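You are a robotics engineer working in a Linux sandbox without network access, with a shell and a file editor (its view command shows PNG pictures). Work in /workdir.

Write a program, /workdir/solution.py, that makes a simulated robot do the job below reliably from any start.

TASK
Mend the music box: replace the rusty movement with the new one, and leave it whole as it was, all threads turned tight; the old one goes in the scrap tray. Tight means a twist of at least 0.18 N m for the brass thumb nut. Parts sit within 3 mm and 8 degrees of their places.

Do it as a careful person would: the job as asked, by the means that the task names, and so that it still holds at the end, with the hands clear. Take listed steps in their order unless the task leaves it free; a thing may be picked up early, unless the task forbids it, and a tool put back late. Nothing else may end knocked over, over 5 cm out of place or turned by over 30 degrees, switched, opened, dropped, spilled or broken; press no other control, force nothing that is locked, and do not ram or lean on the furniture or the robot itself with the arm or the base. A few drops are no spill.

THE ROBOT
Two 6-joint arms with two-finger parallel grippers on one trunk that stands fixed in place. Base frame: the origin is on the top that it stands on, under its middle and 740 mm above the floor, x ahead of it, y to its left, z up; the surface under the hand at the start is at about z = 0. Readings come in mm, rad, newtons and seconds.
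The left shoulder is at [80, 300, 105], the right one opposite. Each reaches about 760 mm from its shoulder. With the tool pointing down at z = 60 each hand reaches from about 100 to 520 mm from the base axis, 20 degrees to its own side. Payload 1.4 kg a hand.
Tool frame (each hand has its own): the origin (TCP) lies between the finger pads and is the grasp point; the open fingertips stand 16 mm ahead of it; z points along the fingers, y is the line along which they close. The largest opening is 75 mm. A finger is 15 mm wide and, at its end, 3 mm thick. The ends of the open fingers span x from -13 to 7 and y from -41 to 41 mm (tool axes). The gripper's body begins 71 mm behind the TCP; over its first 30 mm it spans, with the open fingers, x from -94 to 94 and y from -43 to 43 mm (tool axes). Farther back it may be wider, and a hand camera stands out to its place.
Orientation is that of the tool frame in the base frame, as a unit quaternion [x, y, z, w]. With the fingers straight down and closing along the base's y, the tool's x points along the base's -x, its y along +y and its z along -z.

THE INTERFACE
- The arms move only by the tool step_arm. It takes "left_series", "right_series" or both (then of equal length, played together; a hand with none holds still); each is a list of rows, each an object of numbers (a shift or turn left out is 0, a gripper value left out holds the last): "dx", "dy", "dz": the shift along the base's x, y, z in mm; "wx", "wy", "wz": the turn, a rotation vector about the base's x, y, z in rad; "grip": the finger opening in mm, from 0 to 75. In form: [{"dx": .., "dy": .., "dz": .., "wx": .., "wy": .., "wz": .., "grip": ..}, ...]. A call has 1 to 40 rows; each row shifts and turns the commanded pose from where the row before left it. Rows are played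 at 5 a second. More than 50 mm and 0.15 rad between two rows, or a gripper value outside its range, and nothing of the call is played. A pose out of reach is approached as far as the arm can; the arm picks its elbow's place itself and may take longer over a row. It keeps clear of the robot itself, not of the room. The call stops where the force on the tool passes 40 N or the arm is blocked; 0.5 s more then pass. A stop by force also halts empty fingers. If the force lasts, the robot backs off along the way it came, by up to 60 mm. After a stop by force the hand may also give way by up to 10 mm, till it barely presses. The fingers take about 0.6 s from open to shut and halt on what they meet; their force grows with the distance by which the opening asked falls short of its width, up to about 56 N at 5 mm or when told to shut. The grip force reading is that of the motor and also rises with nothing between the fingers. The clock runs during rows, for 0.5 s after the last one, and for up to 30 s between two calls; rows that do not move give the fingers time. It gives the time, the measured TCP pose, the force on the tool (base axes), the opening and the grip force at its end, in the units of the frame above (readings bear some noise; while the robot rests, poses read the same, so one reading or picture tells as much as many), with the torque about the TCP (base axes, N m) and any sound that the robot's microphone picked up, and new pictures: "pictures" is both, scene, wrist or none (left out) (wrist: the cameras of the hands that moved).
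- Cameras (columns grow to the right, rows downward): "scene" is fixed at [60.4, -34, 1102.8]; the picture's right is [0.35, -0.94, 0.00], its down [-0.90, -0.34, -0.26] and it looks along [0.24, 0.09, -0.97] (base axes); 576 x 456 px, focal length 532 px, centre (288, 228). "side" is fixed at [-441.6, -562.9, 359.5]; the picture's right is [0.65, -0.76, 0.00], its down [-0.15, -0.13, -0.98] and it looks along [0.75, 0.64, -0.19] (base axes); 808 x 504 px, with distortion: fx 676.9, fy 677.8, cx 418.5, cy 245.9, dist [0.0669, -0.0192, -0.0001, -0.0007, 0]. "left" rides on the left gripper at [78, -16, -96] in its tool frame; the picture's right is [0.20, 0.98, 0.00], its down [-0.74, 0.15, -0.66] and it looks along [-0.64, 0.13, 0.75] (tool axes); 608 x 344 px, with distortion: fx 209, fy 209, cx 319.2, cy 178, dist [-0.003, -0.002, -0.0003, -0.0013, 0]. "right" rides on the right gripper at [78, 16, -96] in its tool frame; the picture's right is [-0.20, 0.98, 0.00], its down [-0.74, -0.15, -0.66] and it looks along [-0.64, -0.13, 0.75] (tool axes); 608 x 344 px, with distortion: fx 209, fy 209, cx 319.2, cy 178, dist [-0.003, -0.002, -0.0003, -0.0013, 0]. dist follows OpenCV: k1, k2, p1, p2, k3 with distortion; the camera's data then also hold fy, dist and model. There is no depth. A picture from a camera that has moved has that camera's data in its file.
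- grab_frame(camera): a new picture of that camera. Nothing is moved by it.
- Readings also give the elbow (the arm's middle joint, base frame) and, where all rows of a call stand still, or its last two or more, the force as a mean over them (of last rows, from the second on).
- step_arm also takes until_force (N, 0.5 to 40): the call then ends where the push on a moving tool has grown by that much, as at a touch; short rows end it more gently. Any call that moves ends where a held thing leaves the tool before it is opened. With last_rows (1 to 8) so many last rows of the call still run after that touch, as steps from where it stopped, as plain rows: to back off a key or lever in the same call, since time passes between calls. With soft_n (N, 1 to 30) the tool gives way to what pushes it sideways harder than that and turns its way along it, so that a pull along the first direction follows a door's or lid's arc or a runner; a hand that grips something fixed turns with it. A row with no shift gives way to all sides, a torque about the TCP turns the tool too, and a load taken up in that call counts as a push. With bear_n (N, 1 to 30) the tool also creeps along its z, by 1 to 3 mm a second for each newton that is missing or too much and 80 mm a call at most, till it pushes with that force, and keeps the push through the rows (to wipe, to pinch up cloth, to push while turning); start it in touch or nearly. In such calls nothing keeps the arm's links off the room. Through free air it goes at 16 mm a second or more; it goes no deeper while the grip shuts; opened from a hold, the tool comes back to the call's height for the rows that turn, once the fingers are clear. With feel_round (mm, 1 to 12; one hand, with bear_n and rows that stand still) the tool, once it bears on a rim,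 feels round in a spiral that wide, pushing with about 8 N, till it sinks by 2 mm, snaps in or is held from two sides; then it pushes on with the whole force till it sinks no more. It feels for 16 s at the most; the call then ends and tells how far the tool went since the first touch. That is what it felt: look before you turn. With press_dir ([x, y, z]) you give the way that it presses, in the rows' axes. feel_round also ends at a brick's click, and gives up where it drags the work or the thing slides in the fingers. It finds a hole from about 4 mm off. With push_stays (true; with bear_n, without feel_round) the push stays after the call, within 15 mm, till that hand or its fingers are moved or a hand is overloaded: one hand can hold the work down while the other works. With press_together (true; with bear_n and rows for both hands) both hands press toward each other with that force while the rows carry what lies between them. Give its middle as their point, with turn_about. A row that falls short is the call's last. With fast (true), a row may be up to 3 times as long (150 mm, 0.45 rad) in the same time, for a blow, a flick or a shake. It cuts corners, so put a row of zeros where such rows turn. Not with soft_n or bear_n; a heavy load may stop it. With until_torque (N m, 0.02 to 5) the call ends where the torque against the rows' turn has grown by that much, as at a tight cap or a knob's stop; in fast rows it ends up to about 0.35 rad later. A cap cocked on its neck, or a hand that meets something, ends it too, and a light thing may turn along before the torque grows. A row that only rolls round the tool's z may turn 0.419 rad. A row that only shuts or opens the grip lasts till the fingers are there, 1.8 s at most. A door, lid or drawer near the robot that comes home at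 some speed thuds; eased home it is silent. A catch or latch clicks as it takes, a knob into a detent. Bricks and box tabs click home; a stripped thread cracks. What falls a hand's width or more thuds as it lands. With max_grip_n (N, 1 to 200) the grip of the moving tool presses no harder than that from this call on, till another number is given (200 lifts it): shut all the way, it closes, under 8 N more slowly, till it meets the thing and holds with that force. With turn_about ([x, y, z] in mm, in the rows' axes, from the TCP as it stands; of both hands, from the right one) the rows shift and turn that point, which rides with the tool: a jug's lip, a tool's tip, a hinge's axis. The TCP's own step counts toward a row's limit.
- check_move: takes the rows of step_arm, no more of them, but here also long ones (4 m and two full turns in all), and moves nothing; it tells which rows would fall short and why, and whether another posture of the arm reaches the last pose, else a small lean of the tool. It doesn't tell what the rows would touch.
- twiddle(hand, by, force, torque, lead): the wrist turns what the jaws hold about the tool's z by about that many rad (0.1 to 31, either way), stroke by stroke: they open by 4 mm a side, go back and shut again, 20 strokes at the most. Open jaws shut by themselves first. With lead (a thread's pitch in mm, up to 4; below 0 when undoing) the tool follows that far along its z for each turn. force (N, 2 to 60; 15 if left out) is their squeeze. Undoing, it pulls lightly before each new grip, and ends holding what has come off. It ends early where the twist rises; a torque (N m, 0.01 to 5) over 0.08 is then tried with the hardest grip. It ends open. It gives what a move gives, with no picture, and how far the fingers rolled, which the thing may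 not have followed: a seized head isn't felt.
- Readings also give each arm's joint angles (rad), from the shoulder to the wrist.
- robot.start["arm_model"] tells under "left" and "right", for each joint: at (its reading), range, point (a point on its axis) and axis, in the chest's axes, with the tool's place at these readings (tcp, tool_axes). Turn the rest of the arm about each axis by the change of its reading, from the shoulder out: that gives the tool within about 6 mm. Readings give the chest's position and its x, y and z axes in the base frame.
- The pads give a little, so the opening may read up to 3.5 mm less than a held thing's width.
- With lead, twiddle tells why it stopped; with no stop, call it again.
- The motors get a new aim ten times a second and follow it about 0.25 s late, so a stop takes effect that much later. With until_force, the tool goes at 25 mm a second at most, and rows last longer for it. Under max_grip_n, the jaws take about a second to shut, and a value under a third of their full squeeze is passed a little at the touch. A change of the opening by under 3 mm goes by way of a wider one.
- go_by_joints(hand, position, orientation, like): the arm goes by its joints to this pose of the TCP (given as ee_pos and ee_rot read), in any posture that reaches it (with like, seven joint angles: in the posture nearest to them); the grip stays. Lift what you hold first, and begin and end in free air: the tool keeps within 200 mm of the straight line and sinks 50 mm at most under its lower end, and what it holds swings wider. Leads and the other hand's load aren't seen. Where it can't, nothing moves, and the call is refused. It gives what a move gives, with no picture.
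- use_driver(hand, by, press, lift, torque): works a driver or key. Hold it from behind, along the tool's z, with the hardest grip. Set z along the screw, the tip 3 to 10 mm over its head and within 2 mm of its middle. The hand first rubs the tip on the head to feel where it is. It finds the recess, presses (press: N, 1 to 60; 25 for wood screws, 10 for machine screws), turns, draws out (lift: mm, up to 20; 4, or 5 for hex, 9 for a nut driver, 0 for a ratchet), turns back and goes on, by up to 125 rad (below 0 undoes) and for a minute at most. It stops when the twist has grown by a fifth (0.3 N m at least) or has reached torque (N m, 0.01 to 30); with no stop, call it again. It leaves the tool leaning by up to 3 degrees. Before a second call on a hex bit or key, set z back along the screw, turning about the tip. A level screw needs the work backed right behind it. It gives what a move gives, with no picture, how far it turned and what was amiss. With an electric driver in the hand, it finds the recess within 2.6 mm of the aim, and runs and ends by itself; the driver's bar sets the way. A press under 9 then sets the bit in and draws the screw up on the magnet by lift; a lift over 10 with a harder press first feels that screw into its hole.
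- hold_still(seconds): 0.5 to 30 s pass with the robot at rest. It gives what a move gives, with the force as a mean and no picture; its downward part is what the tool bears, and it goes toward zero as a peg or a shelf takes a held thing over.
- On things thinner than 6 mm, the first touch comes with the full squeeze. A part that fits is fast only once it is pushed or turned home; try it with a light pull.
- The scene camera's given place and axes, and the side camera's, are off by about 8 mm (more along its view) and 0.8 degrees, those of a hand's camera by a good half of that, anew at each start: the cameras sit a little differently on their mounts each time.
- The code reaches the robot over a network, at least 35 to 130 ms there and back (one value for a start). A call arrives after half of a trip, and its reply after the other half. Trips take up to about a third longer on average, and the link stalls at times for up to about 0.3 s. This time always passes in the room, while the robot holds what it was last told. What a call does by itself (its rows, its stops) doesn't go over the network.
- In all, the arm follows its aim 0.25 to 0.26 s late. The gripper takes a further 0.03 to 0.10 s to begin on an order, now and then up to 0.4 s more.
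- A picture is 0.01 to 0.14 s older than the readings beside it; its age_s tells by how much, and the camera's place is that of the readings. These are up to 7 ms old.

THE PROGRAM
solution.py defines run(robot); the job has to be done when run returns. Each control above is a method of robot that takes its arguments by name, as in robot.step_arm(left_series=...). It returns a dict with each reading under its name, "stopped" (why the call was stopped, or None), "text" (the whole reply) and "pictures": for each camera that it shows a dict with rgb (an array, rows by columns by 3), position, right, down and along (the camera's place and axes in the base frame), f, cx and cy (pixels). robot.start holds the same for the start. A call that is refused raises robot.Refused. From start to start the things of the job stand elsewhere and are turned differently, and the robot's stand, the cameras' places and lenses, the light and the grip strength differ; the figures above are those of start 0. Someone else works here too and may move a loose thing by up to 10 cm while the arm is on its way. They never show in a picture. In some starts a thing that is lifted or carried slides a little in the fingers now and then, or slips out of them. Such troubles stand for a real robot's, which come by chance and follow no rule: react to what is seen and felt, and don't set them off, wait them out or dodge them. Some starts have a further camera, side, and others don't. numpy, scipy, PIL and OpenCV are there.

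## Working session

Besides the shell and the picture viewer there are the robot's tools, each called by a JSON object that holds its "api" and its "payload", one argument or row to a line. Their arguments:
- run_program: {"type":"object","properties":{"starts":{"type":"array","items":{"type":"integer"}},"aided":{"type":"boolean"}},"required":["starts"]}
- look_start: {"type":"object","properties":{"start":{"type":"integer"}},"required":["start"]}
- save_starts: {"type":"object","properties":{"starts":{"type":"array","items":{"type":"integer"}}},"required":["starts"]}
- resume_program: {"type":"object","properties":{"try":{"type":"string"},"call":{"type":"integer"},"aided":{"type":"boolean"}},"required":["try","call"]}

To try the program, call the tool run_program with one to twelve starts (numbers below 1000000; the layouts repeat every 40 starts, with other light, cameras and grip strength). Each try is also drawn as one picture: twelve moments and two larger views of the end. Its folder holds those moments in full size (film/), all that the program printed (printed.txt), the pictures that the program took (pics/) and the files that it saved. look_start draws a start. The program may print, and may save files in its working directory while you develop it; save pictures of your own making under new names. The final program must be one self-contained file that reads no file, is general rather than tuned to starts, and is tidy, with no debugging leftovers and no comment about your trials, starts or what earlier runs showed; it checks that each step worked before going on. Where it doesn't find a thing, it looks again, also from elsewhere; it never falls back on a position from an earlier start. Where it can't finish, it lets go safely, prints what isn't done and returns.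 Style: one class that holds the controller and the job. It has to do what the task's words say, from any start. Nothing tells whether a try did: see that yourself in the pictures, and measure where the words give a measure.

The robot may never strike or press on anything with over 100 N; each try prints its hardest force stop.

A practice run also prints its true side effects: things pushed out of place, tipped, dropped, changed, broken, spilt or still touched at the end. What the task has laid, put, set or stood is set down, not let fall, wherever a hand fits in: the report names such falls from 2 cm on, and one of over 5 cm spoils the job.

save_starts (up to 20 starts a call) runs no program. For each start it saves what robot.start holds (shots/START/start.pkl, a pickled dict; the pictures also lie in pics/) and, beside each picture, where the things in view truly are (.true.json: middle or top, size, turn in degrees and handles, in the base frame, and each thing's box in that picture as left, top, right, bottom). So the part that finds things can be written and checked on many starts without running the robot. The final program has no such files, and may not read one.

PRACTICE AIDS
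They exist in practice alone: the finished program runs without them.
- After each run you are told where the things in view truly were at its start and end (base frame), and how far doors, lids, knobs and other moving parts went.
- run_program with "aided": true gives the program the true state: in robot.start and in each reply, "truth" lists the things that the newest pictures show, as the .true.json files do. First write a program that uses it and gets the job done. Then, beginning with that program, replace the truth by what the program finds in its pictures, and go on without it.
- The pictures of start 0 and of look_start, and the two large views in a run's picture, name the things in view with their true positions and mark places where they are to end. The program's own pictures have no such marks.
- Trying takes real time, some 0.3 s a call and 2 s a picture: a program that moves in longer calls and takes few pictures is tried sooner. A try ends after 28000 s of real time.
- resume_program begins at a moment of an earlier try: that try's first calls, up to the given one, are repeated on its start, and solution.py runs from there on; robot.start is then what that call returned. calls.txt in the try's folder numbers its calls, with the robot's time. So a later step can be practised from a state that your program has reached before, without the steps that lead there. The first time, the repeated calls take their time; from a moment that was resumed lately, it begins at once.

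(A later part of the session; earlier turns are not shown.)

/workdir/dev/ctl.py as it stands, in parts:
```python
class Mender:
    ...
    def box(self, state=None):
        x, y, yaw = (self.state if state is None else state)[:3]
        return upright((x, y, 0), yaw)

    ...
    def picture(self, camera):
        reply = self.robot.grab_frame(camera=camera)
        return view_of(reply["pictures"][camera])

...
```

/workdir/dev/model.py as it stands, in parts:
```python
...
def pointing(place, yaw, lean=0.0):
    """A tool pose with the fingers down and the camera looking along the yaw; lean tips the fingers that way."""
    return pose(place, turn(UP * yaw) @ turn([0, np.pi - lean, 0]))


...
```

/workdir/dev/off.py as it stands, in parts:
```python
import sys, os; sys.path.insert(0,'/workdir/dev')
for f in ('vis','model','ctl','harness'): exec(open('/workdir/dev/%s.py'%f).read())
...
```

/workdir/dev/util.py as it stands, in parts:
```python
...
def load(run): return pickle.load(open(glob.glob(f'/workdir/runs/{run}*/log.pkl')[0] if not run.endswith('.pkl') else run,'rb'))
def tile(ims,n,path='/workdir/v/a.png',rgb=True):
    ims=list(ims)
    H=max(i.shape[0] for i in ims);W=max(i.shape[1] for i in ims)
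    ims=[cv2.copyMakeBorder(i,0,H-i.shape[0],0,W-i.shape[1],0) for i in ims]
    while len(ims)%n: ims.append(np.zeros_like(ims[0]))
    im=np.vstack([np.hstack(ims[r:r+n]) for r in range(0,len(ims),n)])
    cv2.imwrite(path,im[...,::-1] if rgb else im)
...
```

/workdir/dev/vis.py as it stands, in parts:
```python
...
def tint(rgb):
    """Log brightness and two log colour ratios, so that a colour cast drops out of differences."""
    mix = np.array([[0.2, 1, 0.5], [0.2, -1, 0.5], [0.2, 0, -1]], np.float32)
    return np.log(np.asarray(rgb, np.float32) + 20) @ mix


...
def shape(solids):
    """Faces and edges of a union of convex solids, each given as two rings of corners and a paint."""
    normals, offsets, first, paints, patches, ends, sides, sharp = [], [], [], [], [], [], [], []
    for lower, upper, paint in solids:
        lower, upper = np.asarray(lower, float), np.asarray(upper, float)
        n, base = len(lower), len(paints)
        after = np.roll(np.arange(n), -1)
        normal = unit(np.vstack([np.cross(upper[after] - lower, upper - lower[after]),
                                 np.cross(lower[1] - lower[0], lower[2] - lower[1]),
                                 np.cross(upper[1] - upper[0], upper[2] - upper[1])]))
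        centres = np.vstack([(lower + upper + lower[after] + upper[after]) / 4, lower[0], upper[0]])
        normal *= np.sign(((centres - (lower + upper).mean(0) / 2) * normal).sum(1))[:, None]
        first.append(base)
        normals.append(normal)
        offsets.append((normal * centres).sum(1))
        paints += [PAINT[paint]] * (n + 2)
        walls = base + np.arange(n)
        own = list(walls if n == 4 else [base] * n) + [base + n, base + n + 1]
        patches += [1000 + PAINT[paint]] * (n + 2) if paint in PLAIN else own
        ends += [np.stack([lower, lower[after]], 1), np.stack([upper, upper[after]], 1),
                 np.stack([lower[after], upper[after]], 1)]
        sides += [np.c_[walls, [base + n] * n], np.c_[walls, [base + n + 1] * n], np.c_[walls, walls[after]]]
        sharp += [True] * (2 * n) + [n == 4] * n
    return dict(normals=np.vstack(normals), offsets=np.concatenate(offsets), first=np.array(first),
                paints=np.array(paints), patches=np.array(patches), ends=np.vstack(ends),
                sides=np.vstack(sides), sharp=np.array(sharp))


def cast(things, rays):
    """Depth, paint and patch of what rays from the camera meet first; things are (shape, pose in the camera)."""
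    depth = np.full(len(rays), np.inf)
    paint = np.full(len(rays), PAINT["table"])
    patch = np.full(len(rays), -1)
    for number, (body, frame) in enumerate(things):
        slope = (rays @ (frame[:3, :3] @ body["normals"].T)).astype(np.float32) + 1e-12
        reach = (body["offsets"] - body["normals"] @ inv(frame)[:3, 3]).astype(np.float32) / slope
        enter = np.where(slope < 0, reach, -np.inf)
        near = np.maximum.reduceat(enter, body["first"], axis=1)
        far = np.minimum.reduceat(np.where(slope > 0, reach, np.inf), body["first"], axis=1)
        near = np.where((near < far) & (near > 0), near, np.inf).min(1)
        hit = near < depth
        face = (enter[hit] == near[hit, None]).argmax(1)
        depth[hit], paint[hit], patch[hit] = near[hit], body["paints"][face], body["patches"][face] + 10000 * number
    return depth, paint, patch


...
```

```bash
mkdir -p /workdir/src /workdir/dev/old; cd /workdir; cp dev/vis.py dev/model.py dev/ctl.py dev/harness.py dev/off.py dev/old/
cat > src/a_geo.py <<'E'
import cv2
import numpy as np
from scipy.spatial.transform import Rotation

# ---------------------------------------------------------------- poses

UP = np.array([0.0, 0.0, 1.0])


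def turn(vector):
    return cv2.Rodrigues(np.asarray(vector, float))[0]


def turn_of(matrix):
    return Rotation.from_matrix(matrix[:3, :3]).as_rotvec()


def pose(place=(0, 0, 0), axes=None):
    out = np.eye(4)
    out[:3, 3] = place
    if axes is not None:
        out[:3, :3] = axes
    return out


def upright(place, yaw=0.0):
    return pose(place, turn(UP * yaw))


def pointing(place, yaw, lean=0.0):
    """A tool pose with the fingers down and the camera looking along the yaw; lean tips the fingers that way."""
    return pose(place, turn(UP * yaw) @ turn([0, np.pi - lean, 0]))


def raised(frame, by):
    return pose(UP * by) @ frame


def nudge(steps):
    """The poses for steps, each a shift and a rotation vector."""
    steps = np.array(steps, float)
    out = np.tile(np.eye(4), steps.shape[:-1] + (1, 1))
    out[..., :3, 3], out[..., :3, :3] = steps[..., :3], Rotation.from_rotvec(steps[..., 3:]).as_matrix()
    return out


def step_of(move):
    return np.r_[move[:3, 3], turn_of(move)]


def inv(frame):
    return pose(-frame[:3, :3].T @ frame[:3, 3], frame[:3, :3].T)


def carried(frame):
    """Maps a small step of a parent to the step of what rides on it at this pose."""
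    back = inv(frame)
    return np.block([[back[:3, :3], np.cross(back[:3, 3], back[:3, :3].T).T], [np.zeros((3, 3)), back[:3, :3]]])


def apply(frame, points):
    return np.asarray(points, float) @ np.swapaxes(frame[..., :3, :3], -1, -2) + (
        frame[:, None, :3, 3] if frame.ndim == 3 else frame[:3, 3])


def unit(vectors):
    return vectors / (np.linalg.norm(vectors, axis=-1, keepdims=True) + 1e-9)


def wrap(angle):
    return (angle + np.pi) % (2 * np.pi) - np.pi


def heading(frame):
    return np.arctan2(frame[1, 0], frame[0, 0])


def tilt(frame):
    return np.arccos(np.clip(frame[2, 2], -1, 1))


def toward(yaw):
    return np.array([np.cos(yaw), np.sin(yaw), 0.0])


def grid(*axes):
    return np.stack(np.meshgrid(*axes, indexing="ij"), -1).reshape(-1, len(axes)).astype(float)


# ---------------------------------------------------------------- shapes

PAINTS = dict(table=(118, 120, 126), board=(185, 160, 118), fence=(45, 88, 64), case=(72, 34, 30),
              cover=(230, 212, 168), brass=(195, 155, 52), pink=(195, 130, 148), finger=(34, 34, 34),
              tray=(190, 55, 50), mat=(120, 160, 195), dark=(55, 55, 60), screw=(215, 215, 215),
              rust=(105, 58, 38), rail=(165, 152, 110), paper=(205, 195, 175), metal=(150, 150, 150), mask=(0, 0, 0))
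PLAIN = ("fence", "case", "finger", "dark", "pink", "rail", "tray", "paper", "mat")
PAINT = {name: index for index, name in enumerate(PAINTS)}


def tint(rgb):
    """Log brightness and two log colour ratios, so that a colour cast drops out of differences."""
    mix = np.array([[0.2, 1, 0.5], [0.2, -1, 0.5], [0.2, 0, -1]], np.float32)
    return np.log(np.asarray(rgb, np.float32) + 20) @ mix


TINTS = tint(list(PAINTS.values()))


def block(x0, x1, y0, y1, z0, z1, paint):
    ring = [(x0, y0), (x1, y0), (x1, y1), (x0, y1)]
    return np.array([(x, y, z0) for x, y in ring], float), np.array([(x, y, z1) for x, y in ring], float), paint


def turned(r0, r1, z0, z1, paint, x=0.0, y=0.0, sides=24):
    angles = np.arange(sides) * 2 * np.pi / sides
    ring = np.c_[np.cos(angles), np.sin(angles), np.zeros(sides)] * (1 + 3.3 / sides ** 2)
    return ring * r0 + (x, y, z0), ring * r1 + (x, y, z1), paint


def moved(frame, solid):
    return apply(frame, solid[0]), apply(frame, solid[1]), solid[2]


def shape(solids):
    """Faces and edges of a union of convex solids, each given as two rings of corners and a paint."""
    normals, offsets, first, paints, patches, ends, sides, sharp = [], [], [], [], [], [], [], []
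    for lower, upper, paint in solids:
        n, base = len(lower), len(paints)
        after = np.roll(np.arange(n), -1)
        normal = unit(np.vstack([np.cross(upper[after] - lower, upper - lower[after]),
                                 np.cross(lower[1] - lower[0], lower[2] - lower[1]),
                                 np.cross(upper[1] - upper[0], upper[2] - upper[1])]))
        centres = np.vstack([(lower + upper + lower[after] + upper[after]) / 4, lower[0], upper[0]])
        normal *= np.sign(((centres - (lower + upper).mean(0) / 2) * normal).sum(1))[:, None]
        first.append(base)
        normals.append(normal)
        offsets.append((normal * centres).sum(1))
        paints += [PAINT[paint]] * (n + 2)
        walls = base + np.arange(n)
        own = list(walls if n == 4 else [base] * n) + [base + n, base + n + 1]
        patches += [1000 + PAINT[paint]] * (n + 2) if paint in PLAIN else own
        ends += [np.stack([lower, lower[after]], 1), np.stack([upper, upper[after]], 1),
                 np.stack([lower[after], upper[after]], 1)]
        sides += [np.c_[walls, [base + n] * n], np.c_[walls, [base + n + 1] * n], np.c_[walls, walls[after]]]
        sharp += [True] * (2 * n) + [n == 4] * n
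    corners = [np.vstack(solid[:2]) for solid in solids]
    return dict(normals=np.vstack(normals), offsets=np.concatenate(offsets), first=np.array(first),
                paints=np.array(paints), patches=np.array(patches), ends=np.vstack(ends), sides=np.vstack(sides),
                sharp=np.array(sharp), corners=corners, low=np.array([c.min(0) for c in corners]),
                high=np.array([c.max(0) for c in corners]))


def cast(things, rays):
    """Depth, paint and patch of what rays from the camera meet first; things are (shape, pose in the camera)."""
    depth = np.full(len(rays), np.inf)
    paint = np.full(len(rays), PAINT["table"])
    patch = np.full(len(rays), -1)
    for number, (body, frame) in enumerate(things):
        eye, local = inv(frame)[:3, 3], rays @ frame[:3, :3] + 1e-12
        bounds = (np.array([body["low"].min(0), body["high"].max(0)])[:, None] - eye) / local
        tried = np.flatnonzero(bounds.min(0).max(1) < bounds.max(0).min(1))
        slope = (local[tried] @ body["normals"].T).astype(np.float32) + 1e-12
        reach = (body["offsets"] - body["normals"] @ eye).astype(np.float32) / slope
        enter = np.where(slope < 0, reach, -np.inf)
        near = np.maximum.reduceat(enter, body["first"], axis=1)
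        far = np.minimum.reduceat(np.where(slope > 0, reach, np.inf), body["first"], axis=1)
        near = np.where((near < far) & (near > 0), near, np.inf).min(1)
        first = near < depth[tried]
        hit, face = tried[first], (enter[first] == near[first, None]).argmax(1)
        depth[hit], paint[hit], patch[hit] = near[first], body["paints"][face], body["patches"][face] + 10000 * number
    return depth, paint, patch


def gap(points, things):
    """The least distance from points to things, which are (shape, pose), each solid taken as its bounding box."""
    least, points = 50.0, points.reshape(-1, 3)
    for body, frame in things:
        local = apply(inv(frame), points)
        local = local[((local > body["low"].min(0) - least) & (local < body["high"].max(0) + least)).all(1)]
        if len(local):
            out = np.maximum(body["low"] - local[:, None], local[:, None] - body["high"])
            least = min(least, (np.linalg.norm(np.maximum(out, 0), axis=-1) + np.minimum(out.max(-1), 0)).min())
    return least
E
cat > src/b_see.py <<'E'


# ---------------------------------------------------------------- finding shapes in pictures

def view_of(picture):
    """A picture made ready for measuring: free of distortion, with its camera's pose as read."""
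    lens = np.array([[picture["f"], 0, picture["cx"]], [0, picture.get("fy", picture["f"]), picture["cy"]], [0, 0, 1]])
    rgb = np.asarray(picture["rgb"], np.float32)
    if "dist" in picture:
        maps = cv2.initUndistortRectifyMap(lens, np.asarray(picture["dist"]), None, lens, rgb.shape[1::-1], cv2.CV_32F)
        rgb = np.clip(cv2.remap(rgb, *maps, cv2.INTER_CUBIC, borderMode=cv2.BORDER_REPLICATE), 0, 255)
    rgb = cv2.GaussianBlur(rgb, (0, 0), 0.6)
    axes = Rotation.from_matrix(np.array([picture["right"], picture["down"], picture["along"]]).T).as_matrix()
    return dict(rgb=rgb, tint=tint(rgb), focal=np.diag(lens)[:2], centre=lens[:2, 2], blurred={},
                frame=pose(picture["position"], axes))


def pixels(view, points):
    return points[..., :2] / np.maximum(points[..., 2:], 1.0) * view["focal"] + view["centre"]


def rays(view, uv):
    flat = (np.asarray(uv, float) - view["centre"]) / view["focal"]
    return np.concatenate([flat, np.ones_like(flat[..., :1])], -1)


def inside(view, uv, rim=4):
    return ((uv > rim) & (uv < np.array(view["rgb"].shape[1::-1]) - 1 - rim)).all(-1)


def sample(image, uv):
    return cv2.remap(image, uv.astype(np.float32), None, cv2.INTER_LINEAR, borderMode=cv2.BORDER_REPLICATE)


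def uncovered(view, things):
    """A mask of the pixels that none of these things takes up."""
    mask = np.ones(view["rgb"].shape[:2], np.float32)
    for body, frame in things:
        for corners in body["corners"]:
            seen = apply(frame, corners)
            if seen[:, 2].min() > 1:
                cv2.fillConvexPoly(mask, cv2.convexHull(np.clip(pixels(view, seen), -9e3, 9e3).astype(np.int32)), 0)
    return cv2.erode(mask, np.ones((5, 5)), borderValue=0)


def outline(view, body, frame, others=(), spacing=3.0, clear=2.0, rim=4):
    """Points on the edges of a shape that should show cleanly, with the change of colour expected across each."""
    eye = inv(frame)[:3, 3]
    facing = (body["normals"] @ eye > body["offsets"])[body["sides"]]
    edges = np.flatnonzero((facing[:, 0] != facing[:, 1]) | (facing.all(1) & body["sharp"]))
    span = pixels(view, apply(frame, body["ends"][edges]))
    lengths = np.minimum(np.linalg.norm(span[:, 1] - span[:, 0], axis=1) / spacing, 120)
    reached = np.r_[0, np.cumsum(lengths)]
    at = np.arange(0.5, reached[-1])
    index = np.searchsorted(reached, at) - 1
    ends = body["ends"][edges[index]]
    along = ends[:, 1] - ends[:, 0]
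    points = ends[:, 0] + along * ((at - reached[index]) / lengths[index])[:, None]
    seen = apply(frame, points)
    uv = pixels(view, seen)
    normal = unit(pixels(view, apply(frame, points + unit(along) * 0.1)) - uv)[:, ::-1] * (1, -1)
    things = [(body, frame)] + list(others)
    keep = np.flatnonzero(inside(view, uv, rim) & (seen[:, 2] > 20))
    keep = keep[cast(things, rays(view, uv[keep]))[0] > seen[keep, 2] - 0.5]
    beside = uv[keep, None] + normal[keep, None] * np.array([-clear, -0.2, 0.2, clear])[:, None]
    _, paint, patch = (a.reshape(-1, 4) for a in cast(things, rays(view, beside.reshape(-1, 2))))
    clean = (patch[:, 0] == patch[:, 1]) & (patch[:, 2] == patch[:, 3]) & (patch[:, 1] != patch[:, 2])
    clean &= (paint != PAINT["mask"]).all(1)
    keep, paint = keep[clean], paint[clean]
    change = TINTS[paint[:, 2]] - TINTS[paint[:, 1]]
    change[(paint == PAINT["metal"]).any(1)] = 0
    return dict(points=points[keep], normal=normal[keep], change=change)


def likeness(steps, change):
    """From 0 to 1: how well colour steps (.., points, 3) agree with the expected ones; none expected suits any."""
    size = np.linalg.norm(change, axis=-1)
    total = np.sqrt(np.einsum("...i,...i", steps, steps))
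    along = np.einsum("...i,...i", steps, unit(change))
    signed = (along - 0.4 * np.sqrt(np.maximum(total ** 2 - along ** 2, 0))) / (0.1 + 0.3 * size)
    return np.where(size > 0.05, np.tanh(np.maximum(signed, 0)), 0.5 * np.tanh(total / 0.2))


def scores(view, marks, frames, blur, mask=None):
    """The mean likeness of an outline at each of many poses."""
    if blur not in view["blurred"]:
        view["blurred"][blur] = cv2.GaussianBlur(view["tint"], (0, 0), blur)
    uv = pixels(view, apply(frames, marks["points"]))
    reach = marks["normal"] * (blur + 0.5)
    steps = sample(view["blurred"][blur], uv + reach) - sample(view["blurred"][blur], uv - reach)
    return (likeness(steps, marks["change"]) * (inside(view, uv, 2) if mask is None else sample(mask, uv))).mean(1)


def align(view, marks, frame, cov, mask=None, tries=1500):
    """The pose within this covariance at which an outline suits the picture best, and its score."""
    chance, root, best = np.random.default_rng(0), np.linalg.cholesky(cov + 1e-10 * np.eye(6)), frame[None]
    spread = pixels(view, apply(frame @ nudge(root.T), marks["points"])) - pixels(view, apply(frame, marks["points"]))
    for scale in (1.4, 0.45, 0.15):
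        blur = int(np.clip(np.sqrt((spread ** 2).sum((0, 2)).mean()) * scale / 4, 1, 3))
        frames = np.resize(best, (tries, 4, 4)) @ nudge(chance.standard_normal((tries, 6)) @ root.T * scale)
        score = scores(view, marks, frames, blur, mask)
        best = frames[np.argsort(-score)[:20]]
    return best[0], score.max()


def hunt(view, camera, body, stands, centre, reach, mask, others=(), keep=8):
    """The likeliest poses of a thing on the table near a centre, best first, each with its score."""
    size = np.linalg.norm((body["high"].max(0) - body["low"].min(0))[:2])
    back, found = inv(camera), []
    pixel = max(np.linalg.norm(apply(back, centre)), 150) / view["focal"][0]
    blur = int(np.clip(size / pixel / 20, 1, 4))
    step, spacing = (0.5 + blur) * pixel, max(size / pixel / 14, 2)
    cell = step * round(min(55 * pixel, 2 * max(reach)) / step)
    shifts = nudge(grid(*2 * [np.arange(-cell / 2, cell / 2, step)], *4 * [[0]]))
    for x, y in grid(*[(np.arange(n) - (n - 1) / 2) * cell for n in np.ceil(2 * np.array(reach) / cell)]):
        place = pose(centre + np.array([x, y, 0]))
        if inside(view, pixels(view, (back @ place)[:3, 3]), -cell / pixel):
            for stand in stands:
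                marks = outline(view, body, back @ place @ stand, (), spacing, 1.0, -200)
                if len(marks["points"]) > 7:
                    frames = back @ place @ shifts @ stand
                    score = scores(view, marks, frames, blur, mask)
                    found.append((score.max(), frames[score.argmax()]))
    better = []
    for _, frame in sorted(found, key=lambda entry: -entry[0])[:3 * keep]:
        marks, flat = outline(view, body, frame, others, spacing / 2, 1.0, -200), carried(pose(axes=(camera @ frame)[:3, :3]))
        if len(marks["points"]) > 7:
            swing = 0.12 * (len(stands) > 1)
            frame, score = align(view, marks, frame, flat @ np.diag([step, step, 0, 0, 0, swing]) ** 2 @ flat.T, mask, 200)
            better.append((score, camera @ frame))
    return sorted(better, key=lambda entry: -entry[0])[:keep]


def find_edges(view, marks, frame, reach):
    """For each point of an outline: where its edge lies in the picture, and how sure that is."""
    uv = pixels(view, apply(frame, marks["points"]))
    normal = marks["normal"]
    offsets = np.arange(-reach - 1.5, reach + 1.6, 0.5)
    line = uv[None] + offsets[:, None, None] * normal
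    aside = normal[:, ::-1] * (1, -1)
    rgb = (sample(view["rgb"], line - aside) + sample(view["rgb"], line) + sample(view["rgb"], line + aside)) / 3
    tints = tint(rgb)
    like = likeness(tints[6:] - tints[:-6], marks["change"])
    slope = np.linalg.norm(rgb[2:] - rgb[:-2], axis=-1)
    before, middle, after = slope[1:-3], slope[2:-2], slope[3:-1]
    peak = (middle >= before) & (middle > after)
    merit = peak * like * np.sqrt(middle) * np.exp(-0.7 * (offsets[3:-3, None] / reach) ** 2)
    best = merit.argmax(0), np.arange(len(uv))
    fine = 0.25 * (before[best] - after[best]) / np.minimum(before[best] - 2 * middle[best] + after[best], -1e-6)
    weight = peak[best] * like[best] * np.tanh(middle[best] / 12)
    return uv + (offsets[3:-3][best[0]] + np.clip(fine, -0.5, 0.5))[:, None] * normal, weight


def evidence(view, marks, frame, edges, reach):
    """What found edges tell of a small step of the shape: its information, its pull, and the fit's merit."""
    seen = apply(frame, marks["points"])
    miss = ((edges[0] - pixels(view, seen)) * marks["normal"]).sum(1)
    pull = marks["normal"] * view["focal"] / seen[:, 2:]
    pull = np.c_[pull, -(pull * seen[:, :2]).sum(1) / seen[:, 2]] @ frame[:3, :3]
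    rows = np.c_[pull, np.cross(marks["points"], pull)]
    weight = edges[1] / (1 + (miss / (0.25 * reach + 0.3)) ** 2) ** 2
    information = rows.T @ (rows * weight[:, None])
    doubt = np.linalg.inv(np.eye(6) + information @ np.diag([0.15] * 3 + [0.002] * 3) ** 2)
    return doubt @ information, doubt @ rows.T @ (weight * miss), float(weight.mean())
E
cat > src/c_model.py <<'E'


# ---------------------------------------------------------------- the arms

JOINTS = [0, 1, 3, 4, 5, 6]
HANDS = dict(left=1, right=-1)
TIP = 15.5
FINGER = [(TIP, 6.0, -5.8, 0.0, 2.75), (-11.6, 6.1, -30.2, 0.8, 7.5), (-48.0, 6.3, -62.0, 3.0, 22.4)]


def arm_of(start, hand):
    model, chest = start["arm_model"][hand], np.array(start["chest position"])
    return dict(home=np.array(model["at"])[JOINTS], range=np.array(model["range"])[JOINTS], side=HANDS[hand],
                points=np.array(model["point"])[JOINTS] + chest, axes=unit(np.array(model["axis"])[JOINTS]),
                foot=(model["point"][0] + chest) * (1, 1, 0),
                tool=pose(model["tcp"] + chest, Rotation.from_matrix(np.array(model["tool_axes"]).T).as_matrix()))


def forward(arm, joints):
    """The tool's pose at these joint angles, its change with each of them, and where the joints are."""
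    frame, axes, points = np.eye(4), np.zeros((6, 3)), np.zeros((6, 3))
    for n, (axis, point) in enumerate(zip(arm["axes"], arm["points"])):
        axes[n], points[n] = frame[:3, :3] @ axis, apply(frame, point)
        swing = turn(axis * (joints[n] - arm["home"][n]))
        frame = frame @ pose(point - swing @ point, swing)
    frame = frame @ arm["tool"]
    return frame, np.vstack([np.cross(axes, frame[:3, 3] - points).T, axes.T]), points


def bearing(arm, place):
    return np.arctan2(place[1] - arm["foot"][1], place[0] - arm["foot"][0])


def radius(arm, place):
    return np.hypot(place[0] - arm["foot"][0], place[1] - arm["foot"][1])


def joints_for(arm, goal, joints=None):
    """Joint angles, elbow up, that put the tool at a pose; None where the arm is too short."""
    if joints is None:
        out = bearing(arm, goal[:3, 3] - 44 * goal[:3, 0])
        joints = np.array([-arm["side"] * out, 0.2, 1.8, 1.14, 1.57, arm["side"] * wrap(heading(goal) + np.pi - out)])
    scale = np.array([1, 1, 1, 200, 200, 200])
    for _ in range(15):
        frame, change, _ = forward(arm, joints)
        miss = np.r_[goal[:3, 3] - frame[:3, 3], turn_of(goal @ inv(frame))] * scale
        if np.abs(miss).max() < 0.01:
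            return joints
        change = change * scale[:, None]
        step = np.linalg.solve(change.T @ change + np.eye(6), change.T @ miss)
        joints = joints + step * min(1, 0.5 / np.abs(step).max())
    return None


def slack(arm, joints):
    return -1.0 if joints is None else min((joints - arm["range"][:, 0]).min(), (arm["range"][:, 1] - joints).min())


def rows_between(a, b, size=1):
    step = np.r_[b[:3, 3] - a[:3, 3], turn_of(b @ inv(a))]
    n = int(max(np.linalg.norm(step[:3]) / 45, np.linalg.norm(step[3:]) / 0.14) / size) + 1
    return [dict(zip(("dx", "dy", "dz", "wx", "wy", "wz"), (step / n).tolist())) for _ in range(n)]


def finger_solids(opening, paint):
    solids = []
    for side in (-1, 1):
        rings = [np.array([(back, side * (opening / 2 + inner), z), (front, side * (opening / 2 + inner), z),
                           (front, side * (opening / 2 + outer), z), (back, side * (opening / 2 + outer), z)])
                 for z, front, back, inner, outer in FINGER]
        solids += [(a, b, paint) for a, b in zip(rings, rings[1:])]
    return solids + [block(-110, 10, -opening / 2 - 30, opening / 2 + 30, -75, -46, "mask")]


def hand_points(opening):
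    """Points over the underside of the hand, its camera and the wrist, in the tool's frame."""
    depths, _, backs, _, outers = np.array(FINGER)[::-1].T
    points = []
    for z in np.linspace(TIP, -28, 7):
        back = np.interp(z, depths, backs) if z > -27 else -110
        for x in np.linspace(6, back, int((6 - back) / 9) + 2):
            points += [(x, side * (opening / 2 + y), z) for side in (-1, 1) for y in (0, np.interp(z, depths, outers))]
    points += [(-44 + 85 * np.cos(a), 85 * np.sin(a), z) for a in np.arange(0, 6.2, 0.4) for z in (-105, -200, -270)]
    wide = max(opening / 2 + 25, 45)
    return np.vstack([points, grid(np.linspace(-100, 10, 9), np.linspace(-wide, wide, 9), [-52]),
                      grid(np.linspace(20, 98, 6), np.linspace(-34, 34, 5), [-80])])


def rod(a, b, width):
    along = unit(b - a)
    axes = Rotation.align_vectors([along], [UP])[0].as_matrix()
    return moved(pose(a, axes), turned(width, width, -width / 2, np.linalg.norm(b - a) + width / 2, "mask", sides=8))


# ---------------------------------------------------------------- the things

def movement_solids(steel, brass, screw):
    drum = moved(pose((0, 13.3, 9.6), turn([0, np.pi / 2, 0])), turned(6.1, 6.1, 2.4, 24.5, brass, sides=16))
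    return ([block(-26, 26, -22, 22, 0, 2.7, steel), turned(12, 12, 2.7, 16.8, brass, -12.5),
             turned(5.9, 5.9, 16.8, 41.4, brass, -12.5, sides=16), turned(3, 3, 41.4, 73, steel, -12.5, sides=12), drum,
             block(2.2, 24.8, -20.2, -7.6, 2.7, 8.7, steel), block(3.3, 23.6, -7.6, 6.7, 2.7, 8.9, steel),
             block(-20.8, -3.4, 14, 21, 2.7, 12.4, "dark")]
            + [turned(2.3, 2.3, 8.7, 12, screw, x, -14.2, 12) for x in (7.5, 19.6)])


def case_solids():
    solids = [block(-38.8, 38.8, -84.8, 84.8, 0, 7, "case"), block(-32, 32, -79.5, 79.5, 7, 8, "case")]
    for s in (-1, 1):
        solids += [block(27 * s, 32 * s, -79.5, 79.5, 8, 40, "case"), block(-27, 27, 58 * s, 79.5 * s, 8, 40, "case"),
                   turned(2.4, 2.4, 40, 58, "screw", 0, 67 * s, 10),
                   (block(23 * s, 27.2 * s, -43, 18, 8, 0, "")[0], block(26.5 * s, 27.2 * s, -43, 18, 0, 15.5, "")[1], "rail"),
                   (block(-27, 27, 27.3 * s - 12.5, 30.6 * s - 12.5, 8, 0, "")[0],
                    block(-27, 27, 30 * s - 12.5, 30.6 * s - 12.5, 0, 15.5, "")[1], "rail")]
    return solids


NUT = shape([turned(7, 7, 0, 4.7, "brass", sides=12), turned(12.8, 12.8, 4.7, 13.7, "brass")])
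SHAPES = {
    "board": shape([block(-60, 60, -115, 115, 0, 14, "board")]
                   + [turned(3.6, 3.6, 14, 15.5, "screw", x, y, 12) for x in (-48, 48) for y in (-103, 103)]
                   + [block(40 * s, 51.8 * s, -70, 70, 14, 22.5, "fence") for s in (-1, 1)]
                   + [block(-29.7, 29.7, 86 * s, 100 * s, 14, 22.5, "fence") for s in (-1, 1)]),
    "case": shape(case_solids()),
    "rusty movement": shape(movement_solids("rust", "rust", "rust")),
    "new movement": shape(movement_solids("metal", "brass", "screw")),
    "cover": shape([block(-29.2, 29.2, -79.3, 79.3, 0, 8, "cover")]),
    "left nut": NUT,
    "right nut": NUT,
    "dish": shape([turned(26.8, 26.8, 1.7, 11.8, "metal", sides=32)]),
    "cone": shape([turned(12.1, 12.1, 0, 9.5, "pink"), turned(12.1, 3.1, 9.5, 54.3, "pink")]),
    "tray": shape([block(-65, 65, -55, 55, 0, 4, "tray")] + [block(62 * s, 65 * s, -55, 55, 4, 22, "tray") for s in (-1, 1)]
                  + [block(-62, 62, 52 * s, 55 * s, 4, 22, "tray") for s in (-1, 1)]),
    "mat": shape([block(-50, 50, -45, 45, 0, 5, "mat")]),
    "leaflet": shape([(block(-96.5, -94, -210, 210, 0, 0, "")[0], block(37, 39.5, -210, 210, 0, 265, "")[1], "paper")]),
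}
CLOSED_BOX = shape([block(-60, 60, -115, 115, 0, 14, "board"), block(-38.8, 38.8, -84.8, 84.8, 14, 21, "case"),
                    block(-32, 32, -79.5, 79.5, 21, 54, "case"), block(-29.2, 29.2, -79.3, 79.3, 54, 62, "cover")]
                   + [block(40 * s, 51.8 * s, -70, 70, 14, 22.5, "fence") for s in (-1, 1)]
                   + [block(-29.7, 29.7, 86 * s, 100 * s, 14, 22.5, "fence") for s in (-1, 1)])
E
cat > dev/off2.py <<'E'
import sys, os, json, pickle, glob, time; sys.path.insert(0,'/workdir/dev')
for f in sorted(glob.glob('/workdir/src/*.py'))+['/workdir/dev/harness.py']: exec(compile(open(f).read(),f,'exec'))
from util import tile, zoom
def label(im,t,y=20): cv2.putText(im,str(t),(5,y),0,0.6,(0,255,0),2); return im
def start_of(s): return pickle.load(open(f'/workdir/shots/{s}/start.pkl','rb'))
def truth_of(s):
    T={}
    for f in glob.glob(f'/workdir/shots/{s}/pics/*.true.json'):
        for t in json.load(open(f))['things']: T[t['name']]=t
    return T
def draw(view,things,others=(),k=2,im=None,clear=1.0):
    if im is None: im=cv2.resize(np.clip(view['rgb'],0,255).astype(np.uint8),None,fx=k,fy=k,interpolation=cv2.INTER_CUBIC)
    for i,(b,f) in enumerate(things):
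        m=outline(view,b,f,list(things[:i])+list(things[i+1:])+list(others),2.5,clear)
        for u in pixels(view,apply(f,m['points'])): cv2.circle(im,tuple(((u+0.5)*k-0.5).round().astype(int)),1 if k>2 else 0,(0,255,0),-1)
    return im
E
cat > /tmp/s.py <<'E'
exec(open('/workdir/dev/off2.py').read())
def robot_shape(st):
    S=[rod(np.zeros(3),UP*600,25),turned(52,52,0,20,'mask')]
    for h in HANDS:
        arm=arm_of(st,h); f,_,P=forward(arm,np.array(st[h+'_joint angles'])[JOINTS])
        S+=[rod(arm['foot'],P[1],42),rod(P[1],P[2],42),rod(P[2],P[3],42),rod(P[3],P[5],45),moved(f,block(-110,20,-70,70,-140,0,'mask'))]
    return shape(S)
for s in map(int,sys.argv[1:]):
    st=start_of(s); T=truth_of(s); v=view_of(st['pictures']['scene']); cam=v['frame']; known=[(robot_shape(st),inv(cam))]; line='%2d'%s; off=np.zeros(3)
    for name,tn,body,centre,reach,yaws,dy in (('box','music box case',CLOSED_BOX,(270,0,0),(220,380),np.arange(-1.57,1.57,0.13),90),('tray','scrap tray',SHAPES['tray'],(280,0,0),(280,420),np.arange(-1.57,1.57,0.2),0),
         ('mat','blue parts mat',SHAPES['mat'],(250,0,0),(280,420),np.arange(-1.57,1.57,0.2),0),('leaf','leaflet',SHAPES['leaflet'],(550,0,0),(220,380),np.arange(-0.6,0.61,0.06),90),('new','new movement',SHAPES['new movement'],(250,0,0),(280,420),np.arange(0,6.28,0.393),0)):
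        t0=time.time(); c=hunt(v,cam,body,[upright((0,0,0),y) for y in yaws],np.array(centre,float),reach,uncovered(v,known),known[1:],keep=4); f=c[0][1]
        e=f[:3,3]-np.r_[T[tn]['centre'][:2],0]-off; ey=np.degrees(wrap(heading(f)-np.radians(T[tn]['yaw']+dy)))
        if name=='box': off=e
        nxt=[sc for sc,g in c if np.linalg.norm(g[:3,3]-f[:3,3])>40]
        line+=' | %s %.2f/%.2f (%d,%d,%d) %.0fs'%(name,c[0][0],nxt[0] if nxt else 0,e[0],e[1],ey,time.time()-t0); known.append((body,inv(cam)@f))
    print(line,flush=True)
E
export OMP_NUM_THREADS=1 OPENBLAS_NUM_THREADS=1; python3 /tmp/s.py 0 1 2 3 & python3 /tmp/s.py 4 5 6 7; wait
```

```text
 4 | box 0.53/0.00 (-9,6,0) 2s | tray 0.59/0.00 (-2,0,178) 1s | mat 0.57/0.00 (-1,2,0) 1s | leaf 0.40/0.00 (30,-7,-6) 1s | new 0.24/0.23 (3,1,-179) 8s
 0 | box 0.57/0.00 (-10,-16,0) 2s | tray 0.80/0.00 (0,-1,0) 1s | mat 0.54/0.00 (-1,-1,179) 1s | leaf 0.26/0.25 (-40,-352,11) 1s | new 0.33/0.00 (360,117,115) 9s
 1 | box 0.58/0.00 (17,-11,0) 3s | tray 0.85/0.00 (1,-7,179) 2s | mat 0.56/0.00 (-2,-3,0) 1s | leaf 0.24/0.00 (7,-6,0) 1s | new 0.40/0.00 (2,0,0) 5s
 5 | box 0.63/0.00 (6,1,0) 3s | tray 0.81/0.00 (1,-2,179) 2s | mat 0.57/0.00 (0,-1,0) 1s | leaf 0.44/0.00 (2,-2,0) 1s | new 0.43/0.00 (0,-1,-2) 6s
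 6 | box 0.60/0.00 (3,4,0) 3s | tray 0.77/0.00 (1,1,179) 2s | mat 0.58/0.00 (0,0,0) 1s | leaf 0.26/0.00 (3,0,0) 1s | new 0.35/0.00 (1,0,-1) 6s
 2 | box 0.51/0.00 (3,-6,0) 2s | tray 0.84/0.00 (0,-2,179) 1s | mat 0.56/0.00 (-3,-3,0) 1s | leaf 0.35/0.00 (3,-3,0) 1s | new 0.18/0.00 (-5,24,-17) 8s
 3 | box 0.52/0.00 (9,-10,0) 2s | tray 0.78/0.00 (-2,0,0) 1s | mat 0.57/0.00 (-1,0,0) 1s | leaf 0.30/0.00 (2,-1,0) 1s | new 0.33/0.00 (-2,1,-2) 8s
 7 | box 0.60/0.00 (11,1,0) 2s | tray 0.78/0.00 (0,0,0) 1s | mat 0.58/0.00 (-4,-1,-1) 1s | leaf 0.40/0.00 (5,-2,0) 1s | new 0.31/0.00 (-4,0,-2) 8s
```

```bash
cd /workdir; python3 - <<'E'
import re
s=open('src/b_see.py').read()
s=s.replace('''def likeness(steps''','''def filled(view, body, frame, spacing, others=()):
    """An outline for searching, with points over the shape's faces and how their colour differs from the table's."""
    marks = outline(view, body, frame, others, spacing, 1.0, -200)
    span = np.clip(pixels(view, apply(frame, np.vstack(body["corners"]))), -200, 900)
    lines = rays(view, grid(*[np.linspace(low, high, 12)[1:-1] for low, high in zip(span.min(0), span.max(0))]))
    depth, paint, _ = cast([(body, frame)], lines)
    hit = np.isfinite(depth)
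    change = (TINTS[paint[hit]] - TINTS[PAINT["table"]]) * (paint[hit] != PAINT["metal"])[:, None]
    return dict(marks, area=apply(inv(frame), lines[hit] * depth[hit, None]), colour=change)


def likeness(steps''')
s=s.replace('''    uv = pixels(view, apply(frames, marks["points"]))
    reach = marks["normal"] * (blur + 0.5)
    steps = sample(view["blurred"][blur], uv + reach) - sample(view["blurred"][blur], uv - reach)
    return (likeness(steps, marks["change"]) * (inside(view, uv, 2) if mask is None else sample(mask, uv))).mean(1)
''','''    image, uv = view["blurred"][blur], pixels(view, apply(frames, marks["points"]))
    reach = marks["normal"] * (blur + 0.5)
    edges = likeness(sample(image, uv + reach) - sample(image, uv - reach), marks["change"])
    if mask is None:
        return (edges * inside(view, uv, 2)).mean(1)
    within = pixels(view, apply(frames, marks["area"]))
    faces = likeness(sample(image, within) - view["ground"], marks["colour"])
    return np.sqrt((edges * sample(mask, uv)).mean(1) * (faces * sample(mask, within)).mean(1))
''')
s=s.replace('''    back, found = inv(camera), []
''','''    back, found = inv(camera), []
    around = pixels(view, apply(back, centre + grid(*2 * [np.arange(-300, 301, 20)], [0])))[None]
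    view["ground"] = np.median(sample(view["tint"], around)[sample(mask, around) > 0.5], axis=0)
''')
s=s.replace("marks = outline(view, body, back @ place @ stand, (), spacing, 1.0, -200)","marks = filled(view, body, back @ place @ stand, spacing)")
s=s.replace("marks, flat = outline(view, body, frame, others, spacing / 2, 1.0, -200),","marks, flat = filled(view, body, frame, spacing / 2, others),")
s=s.replace('if len(marks["points"]) > 7:','if min(len(marks["points"]), len(marks["area"])) > 7:')
open('src/b_see.py','w').write(s)
E
export OMP_NUM_THREADS=1 OPENBLAS_NUM_THREADS=1; python3 /tmp/s.py $(seq 0 19) > /tmp/o1 & python3 /tmp/s.py $(seq 20 39) > /tmp/o2; wait; cat /tmp/o1 /tmp/o2 | sed 's/ [0-9]*s//g; s/\/0.00//g'
```

```text
 0 | box 0.61 (-10,-15,0) | tray 0.86 (0,-1,0) | mat 0.65 (-1,-2,-179) | leaf 0.30 (15,-3,2) | new 0.28/0.27 (3,2,15)
 1 | box 0.64 (17,-11,0) | tray 0.89 (0,-7,-179) | mat 0.67 (-2,-3,0) | leaf 0.27 (6,-5,0) | new 0.46 (2,0,0)
 2 | box 0.59 (3,-6,0) | tray 0.88 (0,-3,-179) | mat 0.61 (-3,-4,0) | leaf 0.28 (2,-3,0) | new 0.17/0.17 (-26,-257,86)
 3 | box 0.56 (9,-10,0) | tray 0.85 (-1,0,-179) | mat 0.66 (-1,0,0) | leaf 0.29 (2,-2,0) | new 0.38 (-2,1,-1)
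 4 | box 0.58 (-8,7,0) | tray 0.71 (-4,0,178) | mat 0.66 (-1,1,-179) | leaf 0.40/0.39 (30,-14,-6) | new 0.29/0.29 (-263,-301,-124)
 5 | box 0.68 (6,1,0) | tray 0.86 (1,-2,179) | mat 0.68 (-1,-2,0) | leaf 0.32 (3,-2,0) | new 0.49 (0,-1,-1)
 6 | box 0.64 (3,4,0) | tray 0.84 (1,1,178) | mat 0.68 (0,0,-179) | leaf 0.30 (2,1,0) | new 0.40 (1,0,-1)
 7 | box 0.65 (11,1,0) | tray 0.85 (0,0,0) | mat 0.68 (-4,-2,0) | leaf 0.33 (5,-4,0) | new 0.36 (-4,0,-3)
 8 | box 0.66 (-8,-6,1) | tray 0.86 (6,0,0) | mat 0.63 (3,-2,0) | leaf 0.35 (2,4,2) | new 0.33 (4,-1,0)
 9 | box 0.56 (-5,0,1) | tray 0.63 (2,5,-178) | mat 0.67 (3,2,0) | leaf 0.37 (7,4,1) | new 0.42 (7,2,-4)
10 | box 0.62 (15,-20,0) | tray 0.84 (0,-3,178) | mat 0.07 (167,-133,61) | leaf 0.33 (10,-2,0) | new 0.39 (-2,1,1)
11 | box 0.61 (3,3,0) | tray 0.87 (2,0,-179) | mat 0.68 (0,1,0) | leaf 0.45 (17,1,0) | new 0.43 (0,0,-2)
12 | box 0.62 (0,-3,0) | tray 0.68 (-2,3,179) | mat 0.64 (0,4,0) | leaf 0.55 (3,0,0) | new 0.35 (1,4,-1)
13 | box 0.61 (1,18,0) | tray 0.78 (1,3,0) | mat 0.68 (0,0,0) | leaf 0.32 (18,-3,0) | new 0.29/0.29 (-147,78,54)
14 | box 0.33/0.28 (14,15,0) | tray 0.89 (0,-10,179) | mat 0.56 (-6,-8,0) | leaf 0.29 (4,-14,0) | new 0.27 (-139,255,-82)
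15 | box 0.48 (1,8,0) | tray 0.87 (2,0,0) | mat 0.57 (0,-1,1) | leaf 0.31 (0,0,0) | new 0.20 (291,489,122)
16 | box 0.64 (5,-16,0) | tray 0.89 (3,-4,179) | mat 0.60 (0,-4,179) | leaf 0.25 (2,0,0) | new 0.32 (-3,-6,-3)
17 | box 0.67 (-4,7,0) | tray 0.83 (0,1,0) | mat 0.60 (0,1,178) | leaf 0.31 (1,0,0) | new 0.40 (2,0,-2)
18 | box 0.62 (14,-9,0) | tray 0.86 (1,-3,0) | mat 0.66 (0,-3,0) | leaf 0.41 (5,-1,0) | new 0.31/0.31 (-271,-479,100)
19 | box 0.46/0.24 (7,-1,0) | tray 0.86 (0,-1,0) | mat 0.68 (-1,0,0) | leaf 0.29 (5,-3,0) | new 0.41 (1,0,0)
20 | box 0.65 (28,7,0) | tray 0.88 (2,-5,-179) | mat 0.67 (-2,-4,179) | leaf 0.40 (25,-5,0) | new 0.32 (-2,-1,-1)
21 | box 0.68 (13,5,0) | tray 0.87 (2,0,0) | mat 0.68 (1,0,-179) | leaf 0.31 (2,2,0) | new 0.40 (0,-2,1)
22 | box 0.64 (-1,9,0) | tray 0.86 (2,0,-179) | mat 0.67 (0,-1,0) | leaf 0.30 (15,0,0) | new 0.39 (0,-1,0)
23 | box 0.65 (-4,-7,0) | tray 0.61 (1,0,2) | mat 0.68 (1,0,0) | leaf 0.40 (0,2,0) | new 0.43 (0,0,0)
24 | box 0.59 (4,26,0) | tray 0.83 (0,1,0) | mat 0.68 (-1,0,0) | leaf 0.38 (17,-2,0) | new 0.42 (-1,0,1)
25 | box 0.66 (-10,1,0) | tray 0.87 (0,-3,179) | mat 0.68 (-2,-2,-179) | leaf 0.41 (17,-8,0) | new 0.37 (-1,0,0)
26 | box 0.63 (-2,-1,0) | tray 0.85 (2,0,179) | mat 0.22 (1,-2,-178) | leaf 0.35 (1,1,1) | new 0.37 (1,1,-2)
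27 | box 0.60 (34,19,0) | tray 0.86 (1,0,-179) | mat 0.67 (1,-2,0) | leaf 0.47 (13,-1,0) | new 0.34/0.31 (0,-3,0)
28 | box 0.65 (-1,-6,0) | tray 0.84 (0,1,0) | mat 0.67 (0,1,0) | leaf 0.37 (10,0,0) | new 0.44 (1,1,0)
29 | box 0.66 (1,2,1) | tray 0.65 (5,0,179) | mat 0.65 (4,-2,0) | leaf 0.43 (5,7,0) | new 0.42 (5,-5,-1)
30 | box 0.63/0.27 (-18,11,0) | tray 0.82 (-3,3,-1) | mat 0.67 (-1,4,0) | leaf 0.29 (-1,0,0) | new 0.42 (0,3,-3)
31 | box 0.53 (17,-1,0) | tray 0.88 (2,-4,179) | mat 0.67 (-1,-2,0) | leaf 0.34 (19,-2,2) | new 0.30 (-5,-3,2)
32 | box 0.66 (7,-17,0) | tray 0.75 (2,-2,179) | mat 0.08/0.08 (305,-47,178) | leaf 0.30 (11,-1,0) | new 0.33 (3,10,-57)
33 | box 0.57 (-5,4,1) | tray 0.86 (1,2,0) | mat 0.44 (3,1,-178) | leaf 0.48 (13,4,1) | new 0.38 (1,-1,-2)
34 | box 0.67 (0,6,0) | tray 0.85 (3,0,0) | mat 0.54 (3,0,1) | leaf 0.40 (14,0,1) | new 0.26 (-306,-163,152)
35 | box 0.65 (-3,-6,0) | tray 0.81 (2,3,-179) | mat 0.67 (2,0,1) | leaf 0.33 (0,4,1) | new 0.43 (0,1,-1)
36 | box 0.64 (8,-5,0) | tray 0.87 (-5,-4,178) | mat 0.50 (-2,1,0) | leaf 0.31 (3,-7,0) | new 0.31/0.29 (-238,342,126)
37 | box 0.65 (-24,-11,0) | tray 0.77 (0,2,0) | mat 0.69 (1,2,179) | leaf 0.39 (7,1,-1) | new 0.36/0.31 (2,0,-1)
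38 | box 0.57 (-14,-9,0) | tray 0.85 (0,5,179) | mat 0.68 (0,3,0) | leaf 0.27 (-4,4,0) | new 0.33 (1,1,0)
39 | box 0.63 (-6,5,0) | tray 0.41 (2,1,0) | mat 0.67 (1,0,0) | leaf 0.38 (6,3,2) | new 0.28/0.28 (1,-2,0)
```

```bash
cd /workdir; cat >> /tmp/s.py <<'E'
    if os.environ.get('D'):
        mk=uncovered(v,known[:-1]); im=np.clip(v['rgb']*(0.55+0.45*mk[...,None]),0,255).astype(np.uint8); im=draw(v,known[1:],k=1,im=im); cv2.imwrite('/tmp/ov%d.png'%s,label(im,s))
E
export OMP_NUM_THREADS=1 OPENBLAS_NUM_THREADS=1 D=1; python3 /tmp/s.py 2 4 10 13 14 15 >/dev/null & python3 /tmp/s.py 18 26 32 34 36 39 >/dev/null; wait; python3 -c "
import sys; sys.path.insert(0,'dev')
from util import *
tile([cv2.imread('/tmp/ov%d.png'%s) for s in (2,4,10,13,14,15,18,26,32,34,36,39)],4)"
```

```text
(no output)
```

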